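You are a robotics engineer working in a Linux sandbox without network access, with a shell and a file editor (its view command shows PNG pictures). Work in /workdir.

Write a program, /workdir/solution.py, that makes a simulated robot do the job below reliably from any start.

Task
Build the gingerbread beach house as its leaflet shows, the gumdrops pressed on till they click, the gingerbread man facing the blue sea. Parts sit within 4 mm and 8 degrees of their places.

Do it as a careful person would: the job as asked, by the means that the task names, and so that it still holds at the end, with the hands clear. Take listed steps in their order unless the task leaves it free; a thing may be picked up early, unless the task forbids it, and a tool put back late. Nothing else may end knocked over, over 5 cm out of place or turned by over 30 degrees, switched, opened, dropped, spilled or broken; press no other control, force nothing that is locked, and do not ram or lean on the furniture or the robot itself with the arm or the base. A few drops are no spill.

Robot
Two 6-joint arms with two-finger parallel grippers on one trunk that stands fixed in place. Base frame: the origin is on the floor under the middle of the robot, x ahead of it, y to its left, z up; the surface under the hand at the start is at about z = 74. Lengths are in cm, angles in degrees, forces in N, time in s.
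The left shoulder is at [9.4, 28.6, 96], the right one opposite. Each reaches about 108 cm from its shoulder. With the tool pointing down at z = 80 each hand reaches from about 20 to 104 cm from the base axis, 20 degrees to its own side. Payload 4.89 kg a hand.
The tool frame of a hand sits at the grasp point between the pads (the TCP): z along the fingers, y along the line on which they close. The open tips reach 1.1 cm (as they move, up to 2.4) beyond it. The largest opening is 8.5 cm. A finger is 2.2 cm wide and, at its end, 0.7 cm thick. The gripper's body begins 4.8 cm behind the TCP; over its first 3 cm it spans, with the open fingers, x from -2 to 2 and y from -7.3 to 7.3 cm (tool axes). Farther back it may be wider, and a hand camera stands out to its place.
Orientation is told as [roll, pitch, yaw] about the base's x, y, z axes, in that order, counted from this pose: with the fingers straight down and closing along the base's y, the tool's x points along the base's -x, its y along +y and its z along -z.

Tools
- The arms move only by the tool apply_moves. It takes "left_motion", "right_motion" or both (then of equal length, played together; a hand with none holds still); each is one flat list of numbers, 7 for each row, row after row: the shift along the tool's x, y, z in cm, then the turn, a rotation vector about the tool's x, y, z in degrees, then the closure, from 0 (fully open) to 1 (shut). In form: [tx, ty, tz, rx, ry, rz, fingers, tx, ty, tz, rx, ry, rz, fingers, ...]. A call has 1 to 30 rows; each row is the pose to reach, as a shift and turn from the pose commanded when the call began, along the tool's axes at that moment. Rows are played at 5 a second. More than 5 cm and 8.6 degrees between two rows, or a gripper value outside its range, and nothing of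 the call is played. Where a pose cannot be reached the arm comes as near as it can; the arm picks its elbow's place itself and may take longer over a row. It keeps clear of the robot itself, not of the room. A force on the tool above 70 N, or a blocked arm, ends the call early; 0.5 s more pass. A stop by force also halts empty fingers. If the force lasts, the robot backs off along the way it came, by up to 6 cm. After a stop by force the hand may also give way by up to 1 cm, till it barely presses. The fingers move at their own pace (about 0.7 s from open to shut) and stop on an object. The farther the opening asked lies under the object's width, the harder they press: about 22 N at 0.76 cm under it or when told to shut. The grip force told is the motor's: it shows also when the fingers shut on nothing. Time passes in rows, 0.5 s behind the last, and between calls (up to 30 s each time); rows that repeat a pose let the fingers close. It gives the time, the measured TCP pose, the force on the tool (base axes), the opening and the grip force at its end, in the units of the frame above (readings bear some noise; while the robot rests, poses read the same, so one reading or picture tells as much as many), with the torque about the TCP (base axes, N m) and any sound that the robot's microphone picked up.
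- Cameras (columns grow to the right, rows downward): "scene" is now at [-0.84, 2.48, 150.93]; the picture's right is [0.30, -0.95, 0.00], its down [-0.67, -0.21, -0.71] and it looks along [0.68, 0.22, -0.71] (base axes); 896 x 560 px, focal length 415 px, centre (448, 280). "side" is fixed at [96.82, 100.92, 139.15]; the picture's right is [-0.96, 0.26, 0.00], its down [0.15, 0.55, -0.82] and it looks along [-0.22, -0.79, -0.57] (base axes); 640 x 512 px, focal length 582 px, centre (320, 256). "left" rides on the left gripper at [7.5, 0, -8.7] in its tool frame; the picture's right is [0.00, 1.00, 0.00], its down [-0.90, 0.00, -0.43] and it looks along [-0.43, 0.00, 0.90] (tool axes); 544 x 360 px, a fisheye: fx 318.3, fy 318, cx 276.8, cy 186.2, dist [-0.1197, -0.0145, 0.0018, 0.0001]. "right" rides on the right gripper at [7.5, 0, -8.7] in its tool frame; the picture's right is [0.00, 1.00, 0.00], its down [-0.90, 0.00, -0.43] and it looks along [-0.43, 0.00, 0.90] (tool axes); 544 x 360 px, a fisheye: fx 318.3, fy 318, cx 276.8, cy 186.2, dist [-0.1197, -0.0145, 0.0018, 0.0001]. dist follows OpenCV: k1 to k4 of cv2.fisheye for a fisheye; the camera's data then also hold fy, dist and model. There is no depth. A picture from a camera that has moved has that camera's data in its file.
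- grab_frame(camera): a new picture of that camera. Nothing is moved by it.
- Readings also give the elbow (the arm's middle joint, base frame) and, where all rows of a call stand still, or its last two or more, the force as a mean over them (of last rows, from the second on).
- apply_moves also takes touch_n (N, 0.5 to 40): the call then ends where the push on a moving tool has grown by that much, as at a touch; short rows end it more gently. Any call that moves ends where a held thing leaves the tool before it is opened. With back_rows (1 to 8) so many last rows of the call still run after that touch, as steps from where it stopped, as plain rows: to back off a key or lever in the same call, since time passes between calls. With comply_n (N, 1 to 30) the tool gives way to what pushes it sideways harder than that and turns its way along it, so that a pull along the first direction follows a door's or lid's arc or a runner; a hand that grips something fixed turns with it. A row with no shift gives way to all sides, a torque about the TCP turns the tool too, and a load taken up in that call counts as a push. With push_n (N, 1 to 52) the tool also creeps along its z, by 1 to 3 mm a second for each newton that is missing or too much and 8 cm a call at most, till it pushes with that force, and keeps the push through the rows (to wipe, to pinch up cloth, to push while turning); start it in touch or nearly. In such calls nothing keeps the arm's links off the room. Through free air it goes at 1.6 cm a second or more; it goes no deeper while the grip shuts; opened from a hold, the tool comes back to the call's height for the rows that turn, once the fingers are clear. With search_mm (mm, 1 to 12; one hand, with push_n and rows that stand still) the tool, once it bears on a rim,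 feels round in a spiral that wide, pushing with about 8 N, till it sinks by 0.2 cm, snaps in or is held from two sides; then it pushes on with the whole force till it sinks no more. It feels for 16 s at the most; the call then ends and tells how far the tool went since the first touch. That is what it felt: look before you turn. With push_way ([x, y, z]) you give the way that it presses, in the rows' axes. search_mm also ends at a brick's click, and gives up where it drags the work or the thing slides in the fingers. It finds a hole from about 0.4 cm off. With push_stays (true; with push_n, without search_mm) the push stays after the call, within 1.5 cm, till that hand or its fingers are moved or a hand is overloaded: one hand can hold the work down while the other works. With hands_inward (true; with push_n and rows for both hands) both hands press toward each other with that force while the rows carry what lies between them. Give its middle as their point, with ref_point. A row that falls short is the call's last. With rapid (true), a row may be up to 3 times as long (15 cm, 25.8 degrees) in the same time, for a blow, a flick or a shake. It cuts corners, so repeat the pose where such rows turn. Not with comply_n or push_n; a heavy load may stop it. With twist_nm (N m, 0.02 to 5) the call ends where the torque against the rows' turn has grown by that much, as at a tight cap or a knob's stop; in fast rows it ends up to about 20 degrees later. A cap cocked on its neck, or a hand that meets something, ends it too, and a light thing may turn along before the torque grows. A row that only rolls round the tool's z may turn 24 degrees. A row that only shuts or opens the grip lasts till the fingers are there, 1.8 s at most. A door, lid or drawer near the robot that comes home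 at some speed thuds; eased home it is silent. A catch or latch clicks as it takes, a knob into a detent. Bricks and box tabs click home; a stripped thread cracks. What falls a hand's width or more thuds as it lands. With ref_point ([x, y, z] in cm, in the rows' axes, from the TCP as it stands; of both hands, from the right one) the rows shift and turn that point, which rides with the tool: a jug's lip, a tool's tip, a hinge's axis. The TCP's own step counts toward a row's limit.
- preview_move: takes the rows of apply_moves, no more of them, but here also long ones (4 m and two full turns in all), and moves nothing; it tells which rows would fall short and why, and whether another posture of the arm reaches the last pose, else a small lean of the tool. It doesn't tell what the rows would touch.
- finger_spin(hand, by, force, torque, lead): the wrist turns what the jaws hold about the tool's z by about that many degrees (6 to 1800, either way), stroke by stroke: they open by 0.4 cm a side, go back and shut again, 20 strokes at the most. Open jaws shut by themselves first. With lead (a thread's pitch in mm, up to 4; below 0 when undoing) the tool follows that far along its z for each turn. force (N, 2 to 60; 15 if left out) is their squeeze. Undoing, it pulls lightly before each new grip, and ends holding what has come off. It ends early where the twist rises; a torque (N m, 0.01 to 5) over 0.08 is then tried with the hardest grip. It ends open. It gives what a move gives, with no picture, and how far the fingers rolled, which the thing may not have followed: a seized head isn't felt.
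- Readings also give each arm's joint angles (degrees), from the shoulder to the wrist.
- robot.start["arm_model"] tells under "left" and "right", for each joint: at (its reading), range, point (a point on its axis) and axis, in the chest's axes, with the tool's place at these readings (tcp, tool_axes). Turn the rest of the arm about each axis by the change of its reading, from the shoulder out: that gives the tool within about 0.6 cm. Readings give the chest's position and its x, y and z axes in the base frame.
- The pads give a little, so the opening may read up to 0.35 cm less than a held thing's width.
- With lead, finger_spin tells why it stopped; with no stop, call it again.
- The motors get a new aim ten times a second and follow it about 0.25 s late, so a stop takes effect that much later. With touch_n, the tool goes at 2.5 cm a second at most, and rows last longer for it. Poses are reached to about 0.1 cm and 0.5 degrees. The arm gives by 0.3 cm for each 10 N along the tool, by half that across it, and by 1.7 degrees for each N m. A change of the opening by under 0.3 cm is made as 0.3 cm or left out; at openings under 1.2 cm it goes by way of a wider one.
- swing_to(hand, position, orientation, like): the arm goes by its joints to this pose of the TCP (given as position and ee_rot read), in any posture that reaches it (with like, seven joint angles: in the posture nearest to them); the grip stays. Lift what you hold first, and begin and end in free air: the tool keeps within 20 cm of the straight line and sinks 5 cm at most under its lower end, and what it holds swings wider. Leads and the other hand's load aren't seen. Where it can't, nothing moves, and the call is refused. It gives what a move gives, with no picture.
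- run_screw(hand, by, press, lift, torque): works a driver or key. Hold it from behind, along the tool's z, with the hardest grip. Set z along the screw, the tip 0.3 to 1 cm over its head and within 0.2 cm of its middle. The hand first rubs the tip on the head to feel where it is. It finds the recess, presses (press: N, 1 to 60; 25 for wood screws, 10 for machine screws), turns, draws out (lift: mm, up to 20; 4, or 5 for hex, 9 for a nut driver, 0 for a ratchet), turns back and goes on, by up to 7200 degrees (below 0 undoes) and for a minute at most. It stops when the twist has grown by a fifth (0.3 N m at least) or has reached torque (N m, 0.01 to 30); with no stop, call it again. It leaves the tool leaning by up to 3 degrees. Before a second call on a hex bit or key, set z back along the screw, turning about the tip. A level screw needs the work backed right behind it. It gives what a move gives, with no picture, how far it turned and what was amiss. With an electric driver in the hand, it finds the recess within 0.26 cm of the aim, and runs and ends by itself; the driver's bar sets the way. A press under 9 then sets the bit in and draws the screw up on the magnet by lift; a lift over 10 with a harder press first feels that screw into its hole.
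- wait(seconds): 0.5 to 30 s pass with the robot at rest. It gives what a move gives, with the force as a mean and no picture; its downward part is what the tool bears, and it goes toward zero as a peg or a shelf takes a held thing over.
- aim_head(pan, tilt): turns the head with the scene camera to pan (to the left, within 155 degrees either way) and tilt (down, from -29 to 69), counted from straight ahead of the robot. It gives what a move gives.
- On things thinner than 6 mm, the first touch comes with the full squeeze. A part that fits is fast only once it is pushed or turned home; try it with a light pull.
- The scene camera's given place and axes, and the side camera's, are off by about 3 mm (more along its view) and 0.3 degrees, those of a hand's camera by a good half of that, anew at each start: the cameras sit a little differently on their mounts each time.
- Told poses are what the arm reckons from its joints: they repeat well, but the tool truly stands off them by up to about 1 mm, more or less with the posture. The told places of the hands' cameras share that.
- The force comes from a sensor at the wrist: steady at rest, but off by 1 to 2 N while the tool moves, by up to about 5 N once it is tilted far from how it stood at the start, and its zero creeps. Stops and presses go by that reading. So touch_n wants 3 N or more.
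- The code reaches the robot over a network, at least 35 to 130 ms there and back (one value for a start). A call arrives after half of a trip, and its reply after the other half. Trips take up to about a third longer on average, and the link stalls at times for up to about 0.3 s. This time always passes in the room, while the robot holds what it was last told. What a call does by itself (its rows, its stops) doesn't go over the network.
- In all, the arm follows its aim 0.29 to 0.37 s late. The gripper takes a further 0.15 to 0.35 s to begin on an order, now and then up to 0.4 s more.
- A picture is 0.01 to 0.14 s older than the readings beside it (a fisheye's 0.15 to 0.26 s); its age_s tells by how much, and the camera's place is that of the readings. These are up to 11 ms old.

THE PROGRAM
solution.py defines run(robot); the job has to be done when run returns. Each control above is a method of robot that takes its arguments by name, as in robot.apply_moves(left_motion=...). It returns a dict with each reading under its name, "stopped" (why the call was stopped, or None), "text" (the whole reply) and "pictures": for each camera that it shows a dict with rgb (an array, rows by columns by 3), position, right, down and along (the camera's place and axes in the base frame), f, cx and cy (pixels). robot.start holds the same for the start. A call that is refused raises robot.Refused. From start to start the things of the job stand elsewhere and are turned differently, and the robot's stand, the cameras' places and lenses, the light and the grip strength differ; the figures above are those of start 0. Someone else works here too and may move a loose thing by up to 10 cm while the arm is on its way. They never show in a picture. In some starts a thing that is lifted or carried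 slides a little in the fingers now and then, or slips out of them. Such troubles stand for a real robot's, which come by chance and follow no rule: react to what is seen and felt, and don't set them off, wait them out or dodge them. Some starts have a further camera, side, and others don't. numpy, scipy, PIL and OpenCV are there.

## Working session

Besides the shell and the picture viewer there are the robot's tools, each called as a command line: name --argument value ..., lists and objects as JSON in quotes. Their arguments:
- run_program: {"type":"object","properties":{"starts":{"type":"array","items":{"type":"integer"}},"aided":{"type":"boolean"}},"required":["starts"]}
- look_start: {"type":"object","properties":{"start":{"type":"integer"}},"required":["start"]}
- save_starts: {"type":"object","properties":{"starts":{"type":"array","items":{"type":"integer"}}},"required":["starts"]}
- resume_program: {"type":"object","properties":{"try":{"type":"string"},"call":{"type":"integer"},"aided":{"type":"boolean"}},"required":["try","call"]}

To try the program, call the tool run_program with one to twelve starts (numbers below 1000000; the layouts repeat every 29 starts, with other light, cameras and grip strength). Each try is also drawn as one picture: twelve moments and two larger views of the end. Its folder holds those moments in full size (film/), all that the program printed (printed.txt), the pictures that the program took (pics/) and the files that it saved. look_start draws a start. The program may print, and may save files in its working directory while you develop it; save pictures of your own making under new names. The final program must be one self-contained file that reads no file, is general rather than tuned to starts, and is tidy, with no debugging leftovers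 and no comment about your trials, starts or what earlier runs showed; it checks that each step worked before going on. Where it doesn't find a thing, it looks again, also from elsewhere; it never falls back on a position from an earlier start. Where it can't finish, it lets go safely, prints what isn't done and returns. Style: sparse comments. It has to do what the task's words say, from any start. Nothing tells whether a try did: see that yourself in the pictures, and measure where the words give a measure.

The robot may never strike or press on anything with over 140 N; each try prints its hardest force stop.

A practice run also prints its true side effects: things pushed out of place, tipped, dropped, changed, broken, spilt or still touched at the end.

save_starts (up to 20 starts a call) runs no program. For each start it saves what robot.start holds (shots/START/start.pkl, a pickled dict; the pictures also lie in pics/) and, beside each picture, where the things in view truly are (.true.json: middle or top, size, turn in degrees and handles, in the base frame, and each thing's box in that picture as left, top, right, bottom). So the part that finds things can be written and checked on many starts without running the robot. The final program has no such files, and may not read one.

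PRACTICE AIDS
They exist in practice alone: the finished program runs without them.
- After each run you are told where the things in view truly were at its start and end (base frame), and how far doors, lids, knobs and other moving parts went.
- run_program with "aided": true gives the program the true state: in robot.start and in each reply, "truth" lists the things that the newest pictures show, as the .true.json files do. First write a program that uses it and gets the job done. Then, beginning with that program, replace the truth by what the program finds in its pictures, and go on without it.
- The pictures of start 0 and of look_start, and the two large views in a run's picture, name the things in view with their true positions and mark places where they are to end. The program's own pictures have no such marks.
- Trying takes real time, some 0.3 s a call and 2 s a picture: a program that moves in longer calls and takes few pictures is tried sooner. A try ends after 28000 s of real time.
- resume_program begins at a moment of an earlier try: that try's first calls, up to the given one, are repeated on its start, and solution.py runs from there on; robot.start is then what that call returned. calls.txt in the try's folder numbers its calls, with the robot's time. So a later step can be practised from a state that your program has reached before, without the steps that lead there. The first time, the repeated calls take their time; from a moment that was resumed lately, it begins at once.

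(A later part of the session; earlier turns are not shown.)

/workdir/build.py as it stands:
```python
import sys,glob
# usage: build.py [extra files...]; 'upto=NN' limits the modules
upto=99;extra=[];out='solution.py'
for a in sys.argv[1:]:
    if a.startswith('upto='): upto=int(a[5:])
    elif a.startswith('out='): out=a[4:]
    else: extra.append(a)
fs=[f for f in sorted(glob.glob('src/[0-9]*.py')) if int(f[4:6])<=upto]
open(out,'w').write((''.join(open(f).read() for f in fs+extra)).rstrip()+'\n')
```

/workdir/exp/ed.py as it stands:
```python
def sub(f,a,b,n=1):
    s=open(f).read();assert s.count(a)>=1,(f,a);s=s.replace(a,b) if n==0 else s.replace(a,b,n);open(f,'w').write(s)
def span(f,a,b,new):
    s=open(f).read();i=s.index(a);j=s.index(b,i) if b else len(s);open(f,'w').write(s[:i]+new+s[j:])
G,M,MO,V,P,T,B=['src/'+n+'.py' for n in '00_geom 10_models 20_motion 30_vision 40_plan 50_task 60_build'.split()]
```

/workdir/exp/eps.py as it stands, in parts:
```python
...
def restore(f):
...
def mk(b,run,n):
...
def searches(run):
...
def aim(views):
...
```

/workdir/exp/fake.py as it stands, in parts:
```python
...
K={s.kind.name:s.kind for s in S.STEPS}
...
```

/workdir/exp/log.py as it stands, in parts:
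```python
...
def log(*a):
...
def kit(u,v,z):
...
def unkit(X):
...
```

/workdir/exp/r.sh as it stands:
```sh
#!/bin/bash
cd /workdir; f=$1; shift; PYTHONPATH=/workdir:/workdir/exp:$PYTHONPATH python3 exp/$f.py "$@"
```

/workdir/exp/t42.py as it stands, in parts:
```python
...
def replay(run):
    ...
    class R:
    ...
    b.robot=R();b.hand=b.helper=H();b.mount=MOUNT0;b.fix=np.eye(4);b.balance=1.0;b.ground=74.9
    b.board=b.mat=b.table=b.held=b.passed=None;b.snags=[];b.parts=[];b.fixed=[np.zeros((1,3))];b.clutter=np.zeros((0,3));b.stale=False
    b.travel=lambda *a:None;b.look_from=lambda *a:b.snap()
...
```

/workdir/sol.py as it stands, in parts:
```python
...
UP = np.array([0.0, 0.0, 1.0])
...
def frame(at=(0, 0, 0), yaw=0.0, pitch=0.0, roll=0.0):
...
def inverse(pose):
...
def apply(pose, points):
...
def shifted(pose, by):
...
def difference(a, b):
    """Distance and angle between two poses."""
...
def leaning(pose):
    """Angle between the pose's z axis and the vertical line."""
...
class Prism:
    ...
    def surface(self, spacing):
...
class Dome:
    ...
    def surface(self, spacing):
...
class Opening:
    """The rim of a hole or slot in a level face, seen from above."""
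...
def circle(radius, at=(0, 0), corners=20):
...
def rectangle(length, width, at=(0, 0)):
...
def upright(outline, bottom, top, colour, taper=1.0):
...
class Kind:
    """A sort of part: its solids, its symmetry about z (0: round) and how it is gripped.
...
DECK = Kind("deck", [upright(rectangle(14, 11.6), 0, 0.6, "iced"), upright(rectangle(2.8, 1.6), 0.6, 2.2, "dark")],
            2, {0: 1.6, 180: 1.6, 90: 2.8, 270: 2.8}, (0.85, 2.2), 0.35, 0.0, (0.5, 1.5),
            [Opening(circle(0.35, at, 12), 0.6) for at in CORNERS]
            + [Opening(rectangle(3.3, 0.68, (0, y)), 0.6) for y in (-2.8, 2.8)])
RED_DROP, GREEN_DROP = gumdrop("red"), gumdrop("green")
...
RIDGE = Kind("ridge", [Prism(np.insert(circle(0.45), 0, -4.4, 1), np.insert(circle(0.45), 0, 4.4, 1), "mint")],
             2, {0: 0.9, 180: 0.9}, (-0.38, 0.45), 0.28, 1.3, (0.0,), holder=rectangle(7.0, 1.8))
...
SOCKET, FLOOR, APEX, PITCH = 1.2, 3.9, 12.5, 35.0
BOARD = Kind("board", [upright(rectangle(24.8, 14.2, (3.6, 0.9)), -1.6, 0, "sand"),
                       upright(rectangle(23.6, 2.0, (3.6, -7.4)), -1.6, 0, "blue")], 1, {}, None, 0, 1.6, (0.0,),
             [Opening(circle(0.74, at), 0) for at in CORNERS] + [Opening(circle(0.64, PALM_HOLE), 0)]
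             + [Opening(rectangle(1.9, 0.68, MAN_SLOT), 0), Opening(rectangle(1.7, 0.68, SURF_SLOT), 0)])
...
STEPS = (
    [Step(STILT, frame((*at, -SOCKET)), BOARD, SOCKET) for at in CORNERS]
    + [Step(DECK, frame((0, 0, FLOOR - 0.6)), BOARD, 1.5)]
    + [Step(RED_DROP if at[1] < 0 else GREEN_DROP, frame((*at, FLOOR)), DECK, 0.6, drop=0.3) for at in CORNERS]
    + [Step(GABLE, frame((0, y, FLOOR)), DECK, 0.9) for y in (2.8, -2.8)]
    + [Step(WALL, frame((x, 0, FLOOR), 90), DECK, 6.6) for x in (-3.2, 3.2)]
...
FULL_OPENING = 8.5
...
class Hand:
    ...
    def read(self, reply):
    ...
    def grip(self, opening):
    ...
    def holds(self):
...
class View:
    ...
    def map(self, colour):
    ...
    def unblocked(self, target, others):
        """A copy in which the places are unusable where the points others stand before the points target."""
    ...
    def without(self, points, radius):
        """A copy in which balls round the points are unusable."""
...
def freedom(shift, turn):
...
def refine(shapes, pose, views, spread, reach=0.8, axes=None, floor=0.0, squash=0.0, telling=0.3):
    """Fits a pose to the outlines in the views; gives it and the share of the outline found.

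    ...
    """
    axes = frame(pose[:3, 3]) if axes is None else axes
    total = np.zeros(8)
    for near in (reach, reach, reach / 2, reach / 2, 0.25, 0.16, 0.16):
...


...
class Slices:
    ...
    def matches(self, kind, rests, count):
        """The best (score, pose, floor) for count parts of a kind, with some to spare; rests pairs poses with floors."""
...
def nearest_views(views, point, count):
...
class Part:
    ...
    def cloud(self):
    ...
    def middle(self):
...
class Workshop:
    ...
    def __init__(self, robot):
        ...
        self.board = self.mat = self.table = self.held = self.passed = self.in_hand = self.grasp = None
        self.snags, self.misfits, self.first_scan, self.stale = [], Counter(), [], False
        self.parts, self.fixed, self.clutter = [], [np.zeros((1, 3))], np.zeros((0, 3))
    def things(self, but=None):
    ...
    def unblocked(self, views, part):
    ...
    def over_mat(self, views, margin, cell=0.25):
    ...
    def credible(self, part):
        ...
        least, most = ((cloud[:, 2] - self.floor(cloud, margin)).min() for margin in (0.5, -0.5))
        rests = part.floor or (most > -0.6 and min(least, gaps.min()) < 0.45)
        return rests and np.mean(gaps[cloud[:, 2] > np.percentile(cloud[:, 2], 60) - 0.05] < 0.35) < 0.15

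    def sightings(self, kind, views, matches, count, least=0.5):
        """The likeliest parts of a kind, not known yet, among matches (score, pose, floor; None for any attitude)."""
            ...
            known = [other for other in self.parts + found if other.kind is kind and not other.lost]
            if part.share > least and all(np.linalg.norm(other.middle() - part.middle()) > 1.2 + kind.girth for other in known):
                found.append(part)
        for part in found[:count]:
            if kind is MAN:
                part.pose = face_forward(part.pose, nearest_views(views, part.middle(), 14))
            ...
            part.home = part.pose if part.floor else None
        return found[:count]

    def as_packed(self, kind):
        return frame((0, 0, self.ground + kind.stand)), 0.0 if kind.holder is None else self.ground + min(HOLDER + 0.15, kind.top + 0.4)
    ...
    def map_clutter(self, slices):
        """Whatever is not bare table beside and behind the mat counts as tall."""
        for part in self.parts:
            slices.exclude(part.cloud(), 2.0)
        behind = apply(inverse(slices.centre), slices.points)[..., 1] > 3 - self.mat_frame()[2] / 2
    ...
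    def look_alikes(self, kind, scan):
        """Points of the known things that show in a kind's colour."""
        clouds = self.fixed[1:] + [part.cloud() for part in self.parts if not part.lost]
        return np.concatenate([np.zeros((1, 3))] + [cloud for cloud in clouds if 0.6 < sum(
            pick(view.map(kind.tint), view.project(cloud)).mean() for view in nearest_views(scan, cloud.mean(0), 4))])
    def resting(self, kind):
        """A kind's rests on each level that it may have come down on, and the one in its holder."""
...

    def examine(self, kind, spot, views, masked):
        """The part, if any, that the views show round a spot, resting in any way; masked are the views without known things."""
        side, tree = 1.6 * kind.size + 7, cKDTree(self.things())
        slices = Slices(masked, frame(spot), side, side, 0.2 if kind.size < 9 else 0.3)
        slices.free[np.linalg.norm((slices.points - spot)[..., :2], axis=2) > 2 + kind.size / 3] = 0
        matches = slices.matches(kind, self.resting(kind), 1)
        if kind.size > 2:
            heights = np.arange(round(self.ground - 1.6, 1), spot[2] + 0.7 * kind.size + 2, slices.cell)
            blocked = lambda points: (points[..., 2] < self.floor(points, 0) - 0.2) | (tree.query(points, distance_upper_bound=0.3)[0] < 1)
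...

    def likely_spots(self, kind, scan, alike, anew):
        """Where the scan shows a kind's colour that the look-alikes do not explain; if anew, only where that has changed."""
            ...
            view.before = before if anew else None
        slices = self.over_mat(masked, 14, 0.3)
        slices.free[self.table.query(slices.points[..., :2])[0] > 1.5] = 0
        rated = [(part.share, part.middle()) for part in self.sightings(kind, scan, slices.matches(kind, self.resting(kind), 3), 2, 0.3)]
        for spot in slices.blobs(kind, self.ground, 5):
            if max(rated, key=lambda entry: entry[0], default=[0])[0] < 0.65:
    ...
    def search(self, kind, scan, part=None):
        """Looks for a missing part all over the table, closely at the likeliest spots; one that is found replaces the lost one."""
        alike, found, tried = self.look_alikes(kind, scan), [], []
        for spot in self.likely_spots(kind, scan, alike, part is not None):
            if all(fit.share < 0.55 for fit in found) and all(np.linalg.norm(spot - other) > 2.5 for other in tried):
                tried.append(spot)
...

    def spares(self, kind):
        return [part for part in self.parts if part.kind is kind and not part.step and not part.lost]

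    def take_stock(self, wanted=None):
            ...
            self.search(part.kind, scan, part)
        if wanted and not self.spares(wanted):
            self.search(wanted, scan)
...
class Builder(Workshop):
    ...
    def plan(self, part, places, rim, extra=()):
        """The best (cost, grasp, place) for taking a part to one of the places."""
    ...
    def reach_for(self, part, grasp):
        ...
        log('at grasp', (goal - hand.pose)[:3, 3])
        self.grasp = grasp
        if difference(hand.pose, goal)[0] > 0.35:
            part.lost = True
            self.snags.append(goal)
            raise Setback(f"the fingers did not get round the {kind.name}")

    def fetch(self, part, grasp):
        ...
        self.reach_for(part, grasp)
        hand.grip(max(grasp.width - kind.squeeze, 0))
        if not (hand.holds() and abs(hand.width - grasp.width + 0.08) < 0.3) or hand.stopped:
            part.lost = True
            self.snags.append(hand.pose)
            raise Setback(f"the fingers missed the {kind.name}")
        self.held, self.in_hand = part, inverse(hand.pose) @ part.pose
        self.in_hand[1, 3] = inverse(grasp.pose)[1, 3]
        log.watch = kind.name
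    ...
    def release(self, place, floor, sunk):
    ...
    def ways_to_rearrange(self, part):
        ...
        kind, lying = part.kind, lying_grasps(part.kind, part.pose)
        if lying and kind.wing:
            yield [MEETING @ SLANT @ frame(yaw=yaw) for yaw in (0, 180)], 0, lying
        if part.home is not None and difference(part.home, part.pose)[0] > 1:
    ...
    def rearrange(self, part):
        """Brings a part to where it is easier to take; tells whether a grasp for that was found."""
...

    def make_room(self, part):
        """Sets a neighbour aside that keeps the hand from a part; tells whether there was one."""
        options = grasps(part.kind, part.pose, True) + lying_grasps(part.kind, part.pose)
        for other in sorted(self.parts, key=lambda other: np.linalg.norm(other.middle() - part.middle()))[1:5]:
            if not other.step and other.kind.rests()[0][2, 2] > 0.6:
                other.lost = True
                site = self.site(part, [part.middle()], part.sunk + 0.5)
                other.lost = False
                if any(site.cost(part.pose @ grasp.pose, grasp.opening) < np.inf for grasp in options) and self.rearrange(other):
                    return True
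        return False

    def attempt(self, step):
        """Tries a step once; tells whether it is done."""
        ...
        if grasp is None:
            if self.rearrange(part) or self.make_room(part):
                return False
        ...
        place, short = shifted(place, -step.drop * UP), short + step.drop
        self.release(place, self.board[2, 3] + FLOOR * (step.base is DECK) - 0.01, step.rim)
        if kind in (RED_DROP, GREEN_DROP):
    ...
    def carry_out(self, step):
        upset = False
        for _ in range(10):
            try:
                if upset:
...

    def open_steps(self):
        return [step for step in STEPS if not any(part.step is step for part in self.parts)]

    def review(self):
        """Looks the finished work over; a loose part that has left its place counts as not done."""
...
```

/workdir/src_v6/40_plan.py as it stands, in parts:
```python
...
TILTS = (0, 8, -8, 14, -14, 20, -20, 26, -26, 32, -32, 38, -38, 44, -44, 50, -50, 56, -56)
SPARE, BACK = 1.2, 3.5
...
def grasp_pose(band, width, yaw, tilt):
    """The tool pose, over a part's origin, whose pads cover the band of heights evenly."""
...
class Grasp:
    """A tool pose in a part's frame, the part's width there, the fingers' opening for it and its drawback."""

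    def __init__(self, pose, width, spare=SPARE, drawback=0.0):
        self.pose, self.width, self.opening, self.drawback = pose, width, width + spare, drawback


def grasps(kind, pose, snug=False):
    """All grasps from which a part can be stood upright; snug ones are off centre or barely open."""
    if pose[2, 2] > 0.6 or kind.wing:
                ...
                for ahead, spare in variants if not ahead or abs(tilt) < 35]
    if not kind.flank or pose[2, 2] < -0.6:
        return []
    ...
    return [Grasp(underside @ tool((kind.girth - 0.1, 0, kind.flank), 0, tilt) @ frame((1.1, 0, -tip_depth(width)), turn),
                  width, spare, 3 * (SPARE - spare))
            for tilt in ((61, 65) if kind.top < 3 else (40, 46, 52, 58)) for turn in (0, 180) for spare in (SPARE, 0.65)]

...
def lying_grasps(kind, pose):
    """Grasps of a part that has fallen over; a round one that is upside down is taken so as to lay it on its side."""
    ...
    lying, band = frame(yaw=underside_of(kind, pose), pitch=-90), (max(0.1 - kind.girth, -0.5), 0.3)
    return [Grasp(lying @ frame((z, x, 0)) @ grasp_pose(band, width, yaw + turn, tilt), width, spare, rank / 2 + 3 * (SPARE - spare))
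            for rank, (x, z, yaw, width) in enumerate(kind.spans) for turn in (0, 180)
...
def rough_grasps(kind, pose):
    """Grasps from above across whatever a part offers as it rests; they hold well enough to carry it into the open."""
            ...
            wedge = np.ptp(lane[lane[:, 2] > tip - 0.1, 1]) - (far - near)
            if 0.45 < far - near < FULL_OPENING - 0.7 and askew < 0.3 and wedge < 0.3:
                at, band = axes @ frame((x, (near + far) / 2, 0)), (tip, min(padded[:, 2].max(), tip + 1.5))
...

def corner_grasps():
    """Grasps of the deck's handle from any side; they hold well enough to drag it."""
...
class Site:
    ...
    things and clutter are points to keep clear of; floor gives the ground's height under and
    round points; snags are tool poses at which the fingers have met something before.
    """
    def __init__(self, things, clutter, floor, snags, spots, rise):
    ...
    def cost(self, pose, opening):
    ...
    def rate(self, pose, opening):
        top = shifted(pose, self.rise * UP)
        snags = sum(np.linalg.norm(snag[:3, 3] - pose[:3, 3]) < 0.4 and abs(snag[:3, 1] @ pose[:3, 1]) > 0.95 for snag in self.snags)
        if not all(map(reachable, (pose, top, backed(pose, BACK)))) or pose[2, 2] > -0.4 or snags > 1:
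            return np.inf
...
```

```bash
cd /workdir && PYTHONPATH=exp python3 - <<'E'
from ed import *
# board
span(M,'BOARD = Kind("board"','             [Opening(circle(0.74, at), 0)','''SEA = upright(rectangle(24.9, 2.2, (3.75, -8.9)), -1.6, 0, "blue")
BOARD = Kind("board", [upright(rectangle(24.9, 14.6, (3.75, -0.5)), -1.6, 0, "sand"), SEA,
                       upright(rectangle(25.8, 17.7, (3.8, -1.65)), -1.6, -0.8, "white")], 1, {}, None, 0, 1.6, (0.0,),
''')
sub(V,'''    axes = frame(pose[:3, 3]) if axes is None else axes
''','''    if not views:
        return pose, 0.0
    axes = frame(pose[:3, 3]) if axes is None else axes
''')
# novelty, hints
sub(T,'''self.snags, self.misfits, self.first_scan, self.stale = [], Counter(), [], False''',
      '''self.snags, self.misfits, self.first_scan, self.rescan, self.stale = [], Counter(), [], [], False''')
sub(T,'''    def sightings(self, kind''','''    def is_new(self, part):
        """Whether a fitted part is more than a pattern that the first scan showed there already."""
        then, now = (refine(part.kind.shapes, part.pose, nearest_views(views, part.middle(), 7), freedom(0.1, 1), 0.25,
                            frame(part.middle()), part.floor, telling=0.7)[1] for views in (self.first_scan, self.rescan))
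        log('new?', then, now, unkit(part.middle()))
        return not self.rescan or then < max(0.25, 0.7 * now)

    def sightings(self, kind''')
sub(T,'''            if part.share > least and all(np.linalg.norm(other.middle() - part.middle()) > 1.2 + kind.girth for other in known):
                found.append(part)
        for part in found[:count]:
''','''            apart = all(np.linalg.norm(other.middle() - part.middle()) > 1.2 + kind.girth for other in known)
            if len(found) < count and part.share > least and apart and self.is_new(part):
                found.append(part)
        for part in found:
''')
sub(T,'''        return found[:count]

    def as_packed''','''        return found

    def as_packed''')
sub(T,'''        clouds = self.fixed[1:] + [part.cloud() for part in self.parts if not part.lost]
''','''        clouds = [apply(self.board, SEA.surface(0.4))] + self.fixed[1:] + [part.cloud() for part in self.parts if not part.lost]
''')
span(T,'    def examine(self, kind','        side, tree =','''    def level_of(self, step):
        """The height under which a step's part is hidden in its place."""
        return self.board[2, 3] + FLOOR * (step.base is DECK) - 0.01

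    def open_steps(self):
        return [step for step in STEPS if not any(part.step is step for part in self.parts)]

    def hunches(self, kind):
        """Matches for a part that has come down in or on its place."""
        step = self.open_steps()[0]
        place = self.board @ step.place
        return [(0.3, place, self.level_of(step)), (0.3, shifted(place, step.rim * UP), 0.0)] if step.kind is kind else []

    def examine(self, kind, spot, views, masked):
        """The part, if any, that the views show round a spot, resting in any way; masked are the views without known things."""
''')
sub(T,'''        matches = slices.matches(kind, self.resting(kind), 1)
''','''        matches = slices.matches(kind, self.resting(kind), 1)
        matches += [match for match in self.hunches(kind) if np.linalg.norm(apply(match[1], kind.middle) - spot) < 3]
''')
span(T,'    def likely_spots(self','        slices = self.over_mat(masked, 14, 0.3)','''    def likely_spots(self, kind, scan, alike):
        """Where the scan shows a kind's colour that neither the look-alikes nor the first scan explain."""
        masked = [view.without(alike, 0.45) for view in scan]
        for view, before in zip(masked, self.first_scan):
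            view.before = before if self.rescan else None
''')
sub(T,'''        rated = [(part.share, part.middle()) for part in self.sightings(kind, scan, slices.matches(kind, self.resting(kind), 3), 2, 0.3)]
''','''        matches = slices.matches(kind, self.resting(kind), 3) + self.hunches(kind)
        rated = [(part.share, part.middle()) for part in self.sightings(kind, scan, matches, 2, 0.3)]
''')
sub(T,'''        alike, found, tried = self.look_alikes(kind, scan), [], []
        for spot in self.likely_spots(kind, scan, alike, part is not None):''','''        alike, found, tried = self.look_alikes(kind, scan), [], []
        self.rescan = scan if part else []
        for spot in self.likely_spots(kind, scan, alike):''')
span(T,'''        for part in self.parts:
            if not (part.step or part.lost or part is self.passed):''','        if wanted and not self.spares','''        loose = [part for part in self.parts if part.lost or not (part.step or part is self.passed)]
        for part in sorted(loose, key=lambda part: not part.lost):
            if not part.lost:
                views = self.unblocked(nearest_views(scan, part.middle(), 7), part)
                share = refine(part.kind.shapes, part.pose, views, freedom(0.2, 2), 0.4, frame(part.middle()), part.floor)[1]
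                log('stock', part.kind.name, share, part.share)
                part.lost = share < 0.55 * part.share
            if part.lost:
                self.search(part.kind, scan, part)
''')
span(B,'    def open_steps(self):','    def review(self):','')
sub(B,'self.release(place, self.board[2, 3] + FLOOR * (step.base is DECK) - 0.01, step.rim)','self.release(place, self.level_of(step), step.rim)')
sub(B,'for _ in range(10):\n            try:','for _ in range(14):\n            try:')
# grasps
sub(P,'''    def __init__(self, pose, width, spare=SPARE, drawback=0.0):
        self.pose, self.width, self.opening, self.drawback = pose, width, width + spare, drawback
''','''    def __init__(self, pose, width, spare=SPARE, drawback=0.0, rough=False):
        self.pose, self.width, self.opening, self.rough = pose, width, width + spare, rough
        self.drawback = drawback + 3 * (SPARE - spare)
''')
span(P,'''    """All grasps from which a part can be stood upright''','''    if not kind.flank or pose[2, 2] < -0.6:''','''    """All grasps from which a part can be stood upright; snug ones are off centre, shallow or barely open."""
    if pose[2, 2] > 0.6 or kind.wing:
        widths = {yaw: kind.widths[None] for yaw in np.arange(0, 360, 7.5 if snug else 15)} if None in kind.widths else kind.widths
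        low, high = kind.band
        shifts = [(0, 0), (-0.5, 0), (0.5, 0)] + [(0, 1.0)] * (high - low > 2)
        variants = list(itertools.product(shifts, (SPARE, 0.65))) if snug else [((0, 0), SPARE)]
        return [Grasp(frame(yaw=yaw) @ frame((ahead, 0, 0)) @ grasp_pose((low + up, high), width, 0, tilt), width, spare,
                      3 * abs(ahead) + 5 * up)
                for yaw, width in widths.items() for tilt in TILTS + (4, -4, 11, -11, 17, -17) * snug
                for (ahead, up), spare in variants if not (ahead or up) or abs(tilt) < 35]
''')
sub(P,'''                  width, spare, 3 * (SPARE - spare))
''','''                  width, spare)
''')
sub(P,'width, spare, rank / 2 + 3 * (SPARE - spare))','width, spare, rank / 2)')
span(P,'''            if 0.45 < far - near < FULL_OPENING - 0.7 and askew''','def corner_grasps','''            if 0.45 < far - near < FULL_OPENING - 0.7 and askew < 0.8 and wedge < 0.3:
                at, band = axes @ frame((x, (near + far) / 2, 0)), (tip, min(padded[:, 2].max(), tip + 1.5))
                bite = min(first[:, 2].max(), second[:, 2].max()) - tip
                options[yaw, x, tip] = at, band, far - near, bite, abs(x) + 8 * askew + 6 * wedge
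    return [Grasp(inverse(pose) @ at @ grasp_pose(band, width, turn, tilt), width, spare,
                  drawback + 10 * max(0.5 - bite + abs(tilt) / 100, 0), True)
            for at, band, width, bite, drawback in options.values() for turn in (0, 180) for tilt in (0, 14, -14, 26, -26)
            for spare in (SPARE, 0.65) if width + spare < FULL_OPENING]


''')
sub(P,'''snags are tool poses at which the fingers have met something before.''','''snags are tool poses, each with a radius, at which a grasp has failed before.''')
sub(P,'''        snags = sum(np.linalg.norm(snag[:3, 3] - pose[:3, 3]) < 0.4 and abs(snag[:3, 1] @ pose[:3, 1]) > 0.95 for snag in self.snags)
''','''        snags = sum(np.linalg.norm(snag[:3, 3] - pose[:3, 3]) < radius and abs(snag[:3, 1] @ pose[:3, 1]) > 0.95
                    for snag, radius in self.snags)
''')
sub(B,'''        self.grasp = grasp
        if difference(hand.pose, goal)[0] > 0.35:
            part.lost = True
            self.snags.append(goal)
''','''        self.grasp = grasp
        if difference(hand.pose, goal)[0] > 0.35:
            part.lost = True
            self.snags.append((goal, 0.4))
''')
sub(B,'''        hand.grip(max(grasp.width - kind.squeeze, 0))
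        if not (hand.holds() and abs(hand.width - grasp.width + 0.08) < 0.3) or hand.stopped:
            part.lost = True
            self.snags.append(hand.pose)
''','''        hand.grip(max(grasp.width - kind.squeeze, 0))
        missed = not (hand.holds() and abs(hand.width - grasp.width + 0.08) < 0.3) or hand.stopped
        if missed or grasp.rough:
            self.snags.append((hand.pose, 1.6 if grasp.rough else 0.4))
        if missed:
            part.lost = True
''')
span(B,'''    def make_room(self, part):''','''    def attempt(self, step):''','''    def make_room(self, part):
        """Sets a neighbour aside that keeps the hand from a part; tells whether there was one."""
        options = grasps(part.kind, part.pose, True) + lying_grasps(part.kind, part.pose) + rough_grasps(part.kind, part.pose)
        loose = [other for other in self.parts if not (other.step or other.lost or other is part)]
        for other in sorted(loose, key=lambda other: np.linalg.norm(other.middle() - part.middle()))[:4]:
            other.lost = True
            site = self.site(part, [part.middle()], part.sunk + 0.5)
            other.lost = False
            if any(site.cost(part.pose @ grasp.pose, grasp.opening) < np.inf for grasp in options) and self.rearrange(other):
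                return True
        return False

''')
sub(B,'''            if self.rearrange(part) or self.make_room(part):''','''            spares = self.spares(kind)
            if any(map(self.rearrange, spares)) or any(map(self.make_room, spares)):''')
E
grep -n "snags" src/*.py | cut -c1-140; sed -n '/^def rough_grasps/,/^def corner/p' src/40_plan.py
```

```text
src/40_plan.py:117:    round points; snags are tool poses, each with a radius, at which a grasp has failed before.
src/40_plan.py:120:    def __init__(self, things, clutter, floor, snags, spots, rise):
src/40_plan.py:123:        self.things, self.floor, self.snags, self.rise, self.costs = things[::4], floor, snags, rise, {}
src/40_plan.py:134:        snags = sum(np.linalg.norm(snag[:3, 3] - pose[:3, 3]) < radius and abs(snag[:3, 1] @ pose[:3, 1]) > 0.95
src/40_plan.py:135:                    for snag, radius in self.snags)
src/40_plan.py:136:        if not all(map(reachable, (pose, top, backed(pose, BACK)))) or pose[2, 2] > -0.4 or snags > 1:
src/40_plan.py:151:        doubts = snags + int((tips[:, 2] < self.floor(tips, 0.5) - 0.05).any())
src/50_task.py:29:        self.snags, self.misfits, self.first_scan, self.rescan, self.stale = [], Counter(), [], [], False
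src/50_task.py:47:        return Site(self.things(but), self.clutter, self.floor, self.snags, np.array(spots), rise)
src/60_build.py:88:            self.snags.append((goal, 0.4))
src/60_build.py:98:            self.snags.append((hand.pose, 1.6 if grasp.rough else 0.4))
def rough_grasps(kind, pose):
    """Grasps from above across whatever a part offers as it rests; they hold well enough to carry it into the open."""
    cloud = apply(pose, np.concatenate([solid.surface(0.2) for solid in kind.solids]))
    lowest, options = cloud[:, 2].min() + 0.12, {}
    for yaw in range(0, 180, 10):
        axes = frame(cloud.mean(0) * [1, 1, 0], yaw)
        local = apply(inverse(axes), cloud)
        for x, depth in itertools.product(np.arange(local[:, 0].min(), local[:, 0].max() + 0.3, 0.5), (1.1, 2.0)):
            lane = local[abs(local[:, 0] - x) < 1.5]
            tip = max(lane[:, 2].max() - depth, lowest)
            padded = lane[(abs(lane[:, 0] - x) < 0.8) & (lane[:, 2] > tip + 0.25)]
            if not len(padded):
                continue
            near, far = padded[:, 1].min(), padded[:, 1].max()
            first, second = (padded[abs(padded[:, 1] - y) < 0.06] for y in (near, far))
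            askew = cKDTree(first[:, ::2]).query(second[:, ::2])[0].min() / max(far - near, 0.1)
            wedge = np.ptp(lane[lane[:, 2] > tip - 0.1, 1]) - (far - near)
            if 0.45 < far - near < FULL_OPENING - 0.7 and askew < 0.8 and wedge < 0.3:
                at, band = axes @ frame((x, (near + far) / 2, 0)), (tip, min(padded[:, 2].max(), tip + 1.5))
                bite = min(first[:, 2].max(), second[:, 2].max()) - tip
                options[yaw, x, tip] = at, band, far - near, bite, abs(x) + 8 * askew + 6 * wedge
    return [Grasp(inverse(pose) @ at @ grasp_pose(band, width, turn, tilt), width, spare,
                  drawback + 10 * max(0.5 - bite + abs(tilt) / 100, 0), True)
            for at, band, width, bite, drawback in options.values() for turn in (0, 180) for tilt in (0, 14, -14, 26, -26)
            for spare in (SPARE, 0.65) if width + spare < FULL_OPENING]


def corner_grasps():
```

```bash
cd /workdir && export OMP_NUM_THREADS=1 OPENBLAS_NUM_THREADS=1; PYTHONPATH=exp python3 - <<'E'
from ed import *
sub(T,'''    def spares(self, kind):
        return [part''','''    def spares(self, kind):
        return [self.passed] if self.passed else [part''')
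sub(B,'        if lying and kind.wing:\n','        if lying and kind.wing and kind is self.open_steps()[0].kind:\n')
sub('exp/t42.py',"b.stale=False","b.stale=False;b.first_scan=[];b.rescan=[]")
E
python3 build.py out=sol.py; cat > exp/t50.py <<'E'
# replay of recorded searches with the real search(): t50 RUN "(n,..)"
from eps import *
import t33
def initial(run):
    L=open(run+'/log.txt').read().split('\n');C=[]
    b=restore(sorted(glob.glob(run+'/state*.pkl'))[0])
    for l in L:
        if l.startswith('found '):
            w=l.split();C.append(apply(frame(kit(*eval(w[-3])),float(w[-2])),K[' '.join(w[1:-4])].cloud))
    return [mk(b,run,n).without(np.concatenate(C),.4) for n in range(9,29)]
def load(run,e,first):
    b=restore(f"{run}/state{e['n']}.pkl");b.first_scan=first;b.rescan=[];b.fixed[0]=apply(b.board,BOARD.cloud)
    b.snags=[s if isinstance(s,tuple) else (s,.4) for s in b.snags]
    return b
if __name__=='__main__':
  run=glob.glob('runs/'+sys.argv[1])[0];first=initial(run)
  for e in searches(run):
    if len(sys.argv)>2 and e['n'] not in eval(sys.argv[2]): continue
    b=load(run,e,first);kind=K[e['name']];t=time.time()
    scan=[mk(b,run,n) for n in e['scan']];G=[[mk(b,run,n) for n in g] for g in e['close']];calls=[]
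    def look_at(spot,*a):
        i=len(calls)%6;calls.append(spot);g=min(G,key=lambda g:np.linalg.norm(aim(g)-spot))
        return g[i] if np.linalg.norm(aim(g)-spot)<5 else nearest_views(scan,spot,9)[::-1][i%max(len(nearest_views(scan,spot,9)),1)]
    b.look_at=look_at
    lost=[p for p in b.parts if p.lost and p.kind is kind];old=list(b.parts)
    b.search(kind,scan,lost[0] if lost else None);F=[p for p in b.parts if p not in old]
    d=lambda x:min([np.linalg.norm(unkit(x)-q[0]) for q in e['T']] or [-1])
    print(run[-3:],e['n'],kind.name,[q[2] for q in e['T']],'spots',[unkit(x)[:2].round().tolist() for x in calls[::6]],f'{time.time()-t:.0f}s',[(round(float(p.share),2),round(float(d(p.middle())),1),round(leaning(p.pose))) for p in F],end=' ',flush=True)
    if F:
        for p in b.parts:
            if p.lost and p.kind is kind: p.kind=GREEN_DROP if kind is not GREEN_DROP else RED_DROP
        t33.plan(b,F[0])
    else: print()
E
(exp/r.sh t50 '026*213' "(162,353)" > a.txt 2>&1 & exp/r.sh t50 '026*221' "(258,)"; exp/r.sh t50 '026*216' "(284,)"; wait; cat a.txt); grep -E "^SEARCH" runs/026_start213/log.txt | head -8 | tr '\n' ' '
```

```text
221 258 gable [9.0] spots [[-40.0, -21.0], [-6.0, 28.0], [1.0, 9.0], [-12.0, 9.0], [-4.0, -18.0]] 75s [] 
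216 284 wall [7.0, 62.0] spots [[-28.0, -8.0]] 22s [(0.83, 0.1, 8)] direct 6.4
213 162 ridge [27.0] spots [[-19.0, -11.0], [-11.0, 23.0], [-3.0, 24.0]] 50s [(0.62, 41.4, 0)] NO WAY 1s
213 353 surfboard [6.0] spots [[19.0, -6.0]] 36s [(0.64, 0.1, 8)] direct 2.1
SEARCH stilt 51 SEARCH green gumdrop 105 SEARCH wall 156 SEARCH ridge 162 SEARCH roof 283 SEARCH surfboard 353 SEARCH surfboard 401 SEARCH surfboard 449 
```

```bash
cd /workdir && export OMP_NUM_THREADS=1 OPENBLAS_NUM_THREADS=1; (V=1 exp/r.sh t50 '026*213' "(162,)" > a.txt 2>&1 & V=1 exp/r.sh t50 '026*221' "(258,)" | head -4 | cut -c1-200; wait; cut -c1-200 a.txt); sed -n '/SEARCH ridge 162/,/^searched/p' runs/026_start213/log.txt | grep -c pic; exp/r.sh t49 "[('026*213',(-19.5,-9,76.2),100,range(163,169)),('026*213',(-3,24,75),120,range(169,193)),('026*221',(-5.4,6.4,84.9),130,range(239,259))]"
```

```text
sightings gable []
blobs [(0.27, [-40.0, -21.0]), (0.24, [-6.0, 28.0]), (0.22, [1.0, 9.0]), (0.15, [-12.0, 9.0]), (0.04, [-4.0, -18.0])]
sightings gable []
sightings gable [(0.0, 0.11, 84)]
sightings ridge [(0.0, 0.39, 14), (0.0, 0.29, 0)]
new? 0.0 0.39 [-19.44,-12.97,77.79]
blobs [(0.43, [-20.0, -11.0]), (0.32, [-11.0, 23.0]), (0.12, [-3.0, 24.0]), (0.12, [-29.0, -10.0]), (0.04, [-12.0, 11.0])]
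sightings ridge [(0.05, 0.53, 39), (0.05, 0.53, 141), (0.01, 0.43, 14)]
new? 0.0 0.38 [-19.48,-10.78,77.26]
sightings ridge [(0.0, 0.29, 0), (0.0, 0.18, 1)]
sightings ridge [(0.0, 0.15, 124), (0.0, 0.15, 56)]
sightings ridge [(0.0, 0.22, 115), (0.0, 0.22, 65), (0.0, 0.22, 78), (0.0, 0.22, 102)]
sightings ridge [(0.0, 0.1, 132), (0.0, 0.1, 48)]
sightings ridge [(0.04, 0.52, 40), (0.04, 0.52, 140), (0.02, 0.43, 35), (0.02, 0.43, 145)]
new? 0.0 0.38 [-19.48,-10.43,77.18]
sightings ridge [(0.07, 0.6, 103), (0.03, 0.47, 38), (0.03, 0.47, 142), (0.0, 0.28, 91)]
new? 0.44 0.47 [-15.29,20.09,77.36]
new? 0.36 0.38 [-15.04,20.57,77.26]
new? 0.36 0.38 [-15.04,20.57,77.26]
sightings ridge [(0.02, 0.62, 0)]
new? 0.09 0.22 [1.38,26.8,76.3]
refound ridge 0.62 [1.38,26.8,76.3] 126.69 0.0
213 162 ridge [27.0] spots [[-19.0, -11.0], [-11.0, 23.0], [-3.0, 24.0]] 48s [(0.62, 41.4, 0)] NO WAY 1s
18Exception ignored on flushing sys.stdout:
BrokenPipeError: [Errno 32] Broken pipe
```

View /workdir/o.png

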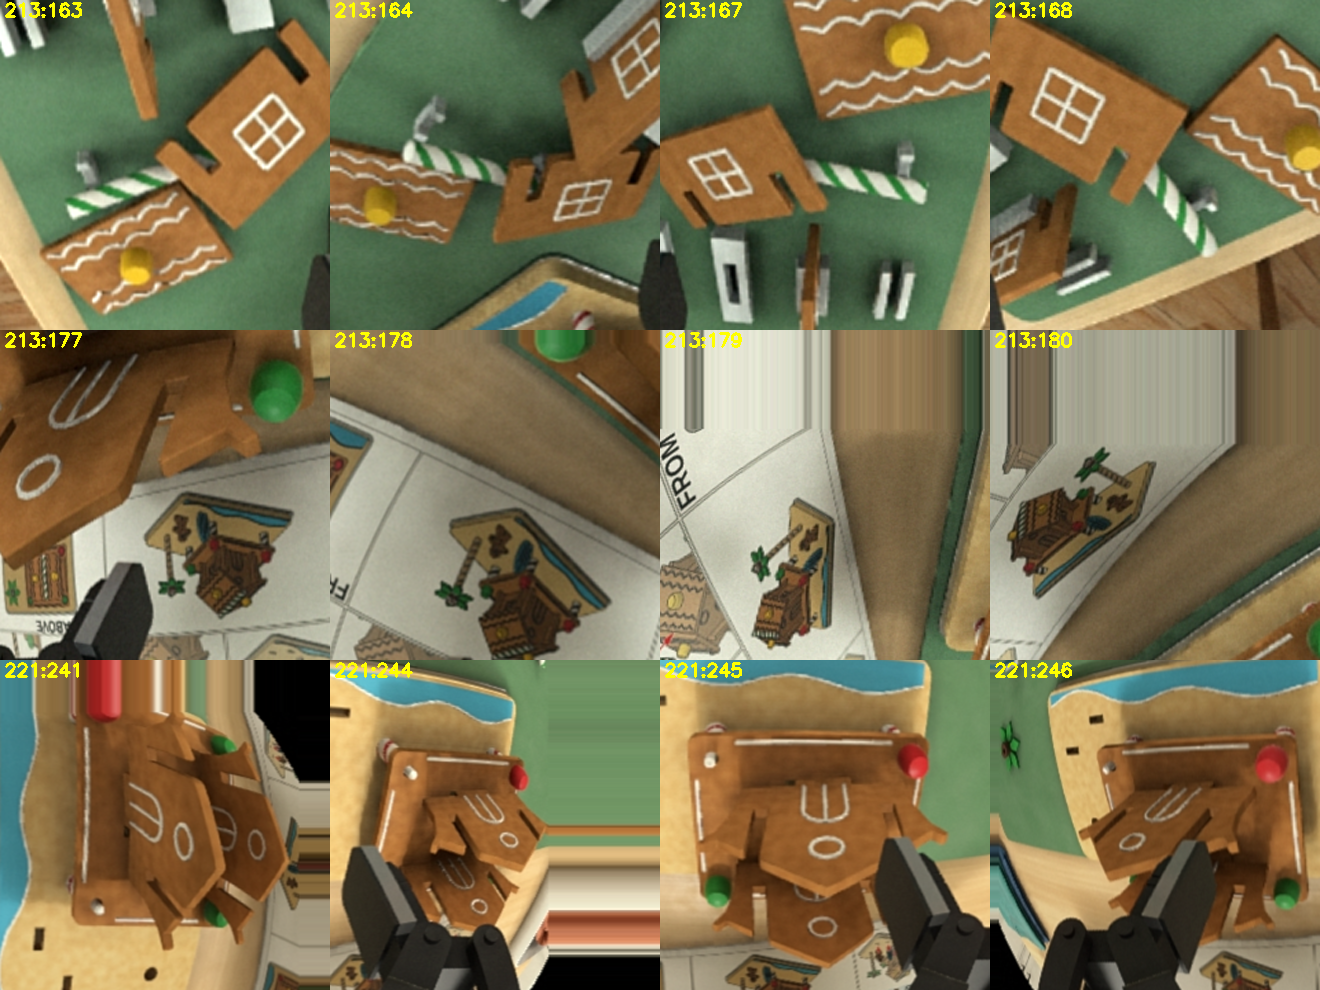

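```bash
cd /workdir && export OMP_NUM_THREADS=1 OPENBLAS_NUM_THREADS=1; PYTHONPATH=exp python3 - <<'E'
from ed import *
span(T,'    def hunches(self, kind):','    def examine(','''    def hunches(self, kind):
        """Matches for a lost part that has come down in its holder, or in or on its place."""
        matches = [(0.3, part.home, self.as_packed(kind)[1]) for part in self.parts if part.kind is kind and part.home is not None]
        for step in [step for step in self.open_steps() if step.kind is kind][:1]:
            place = self.board @ step.place
            matches += [(0.3, place, self.level_of(step)), (0.3, shifted(place, step.rim * UP), 0.0)]
        return matches

''')
sub(T,'''        rests = part.floor or (most > -0.6 and min(least, gaps.min()) < 0.45)
''','''        rests = part.floor or (most > -0.6 and min(least, gaps.min()) < 0.45)
        if self.table is not None and self.table.query(part.middle()[:2])[0] > 1.5 + part.kind.size / 5:
            return False
''')
E
python3 build.py out=sol.py; cat > exp/t51.py <<'E'
from t50 import *
run='runs/026_start213';first=initial(run);e=[e for e in searches(run) if e['n']==162][0];b=load(run,e,first);scan=[mk(b,run,n) for n in e['scan']]
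part=[p for p in b.parts if p.kind is RIDGE][0];part.lost=False
views=b.unblocked(nearest_views(scan,part.middle(),7),part)
print('stock',refine(part.kind.shapes,part.pose,views,freedom(0.2,2),0.4,frame(part.middle()),part.floor)[1],part.share)
E
(exp/r.sh t51; V=1 exp/r.sh t50 '026*213' "(162,)" | tail -1 ) > a.txt 2>&1 & V=1 exp/r.sh t50 '026*221' "(258,)" | cut -c1-200 | (head -3; tail -1); wait; cut -c1-200 a.txt
```

```text
sightings gable [(0.0, 0.24, 9), (0.0, 0.17, 0), (0.0, 0.0, 0), (0.0, 0.0, 0)]
blobs [(0.27, [-40.0, -21.0]), (0.24, [-6.0, 28.0]), (0.22, [1.0, 9.0]), (0.15, [-12.0, 9.0]), (0.04, [-4.0, -18.0])]
sightings gable []
stock 0.30238162273015695 0.748868184744792
213 162 ridge [27.0] spots [[-19.0, -11.0], [-11.0, 23.0], [-3.0, 24.0], [-29.0, -10.0], [-12.0, 11.0]] 59s [(0.52, 1.5, 14)] direct 2.7
```

```bash
cd /workdir && ls && wc -l src/*.py && cat build.py && cat exp/log.py exp/run1.py
```

```text
__pycache__
a.txt
b.txt
build.py
c004.npy
common.py
exp
lib0.py
log.txt
o.png
o1.png
pics
runs
runs_sv.txt
shots
sol.py
sol_old.py
solution.py
src
src_v1
src_v2
src_v3
src_v4
src_v5
src_v6
start0
v
    84 src/00_geom.py
   249 src/10_models.py
   176 src/20_motion.py
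   432 src/30_vision.py
   170 src/40_plan.py
   344 src/50_task.py
   495 src/60_build.py
  1950 total
import sys,glob
# usage: build.py [extra files...]; 'upto=NN' limits the modules
upto=99;extra=[];out='solution.py'
for a in sys.argv[1:]:
    if a.startswith('upto='): upto=int(a[5:])
    elif a.startswith('out='): out=a[4:]
    else: extra.append(a)
fs=[f for f in sorted(glob.glob('src/[0-9]*.py')) if int(f[4:6])<=upto]
open(out,'w').write((''.join(open(f).read() for f in fs+extra)).rstrip()+'\n')
import time,traceback
LOG=open('log.txt','w')
def fmt(x):
    if isinstance(x,(list,tuple)) and x and all(isinstance(a,(float,np.floating)) for a in x): x=np.array(x)
    return str((np.round(x,2)+0.).tolist()).replace(' ','') if isinstance(x,(np.ndarray,np.floating,float)) else str(x)
def log(*a):
    LOG.write(' '.join(map(fmt,a))+'\n');LOG.flush()
log.watch=None
def kit(u,v,z):
    k=np.sqrt(.5);return np.array([80-k*u+k*v,25-k*u-k*v,z])
def unkit(X):
    k=np.sqrt(.5);X=np.asarray(X,float);return np.stack([-k*(X[...,0]-80)-k*(X[...,1]-25),k*(X[...,0]-80)-k*(X[...,1]-25),X[...,2]],-1)
class Spy:
    def __init__(s,r):
        s.r=r;s.start=r.start;s.Refused=r.Refused;s.n=0;s.truth=r.start.get('truth',[]);s.t0=time.time();s.pics=0
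    def __getattr__(s,k):
        def f(**kw):
            o=getattr(s.r,k)(**kw);s.n+=1
            T=o.get('truth') or []
            if T: s.truth=T
            if k=='grab_frame':
                s.pics+=1;log(f'  #{s.n} pic',kw['camera'],s.pics);return o
            side='right' if 'right_motion' in kw else 'left'
            rows=len(kw.get(side+'_motion',[]))//7;x=''
            if log.watch and T:
                roll,pitch,yaw=o[side+'_ee_rot'];P=frame(o[side+'_position'],yaw,pitch,roll)@DOWNWARD
                C=[t for t in T if log.watch.split()[-1] in t['name']]
                if C:
                    t=min(C,key=lambda t:np.linalg.norm(t['centre']-P[:3,3]));x=f"held {fmt(apply(inverse(P),t['centre']))} y{t['yaw']-round(yaw):.0f} t{t['tilt']}"
            st=o['stopped'] or ''
            st='TOUCH'+st.split()[3] if 'changed by as much' in st else st[:90]
            log(f'  #{s.n} t{o["clock"]:.0f}/{time.time()-s.t0:.0f}',side[0]*(side=='right')+str(rows),''.join(f'{a[0]}{b}' for a,b in kw.items() if 'motion' not in a and a!='push_way'),unkit(o[side+'_position']),'F',np.round(o.get(side+'_mean force',o[side+'_force']),1),'w',o[side+'_grip_width'],o[side+'_finger_force'],st,'HEARD '+str(o['heard']) if 'heard' in o else '',x)
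            return o
        return f
_search=Builder.search
def _search2(self,kind,scan,part=None):
    import pickle
    n=self.robot.pics
    pickle.dump(([(p.kind.name,p.pose,p.share,p.floor,p.lost,STEPS.index(p.step) if p.step else None,p.home) for p in self.parts],self.fixed,self.mat,self.clutter,self.table,self.board,self.fix,self.balance,self.snags),open(f'state{n}.pkl','wb'))
    log('SEARCH',kind.name,n);t=time.time()
    ok=_search(self,kind,scan,part)
    for x in self.robot.truth:
        if kind.name.split()[-1] in x['name'] and (x['tilt']>2 or kind in (DECK,ROOF,PALM,RIDGE,MAN,TRUNK,SURFBOARD)): log('  truth',x['name'],unkit(x['centre']),x['yaw'],x['tilt'])
    log('searched',ok,round(time.time()-t),self.robot.pics-n)
    return ok
Builder.search=_search2
_run=run
def run(robot):
    robot=Spy(robot)
    try: _run(robot)
    except Exception: log(traceback.format_exc());raise
    robot.grab_frame(camera='scene')
    for t in robot.truth: log('END',t['name'],unkit(t['centre'])-[-5.55,9.32,0],t['yaw'],t['tilt'])
```

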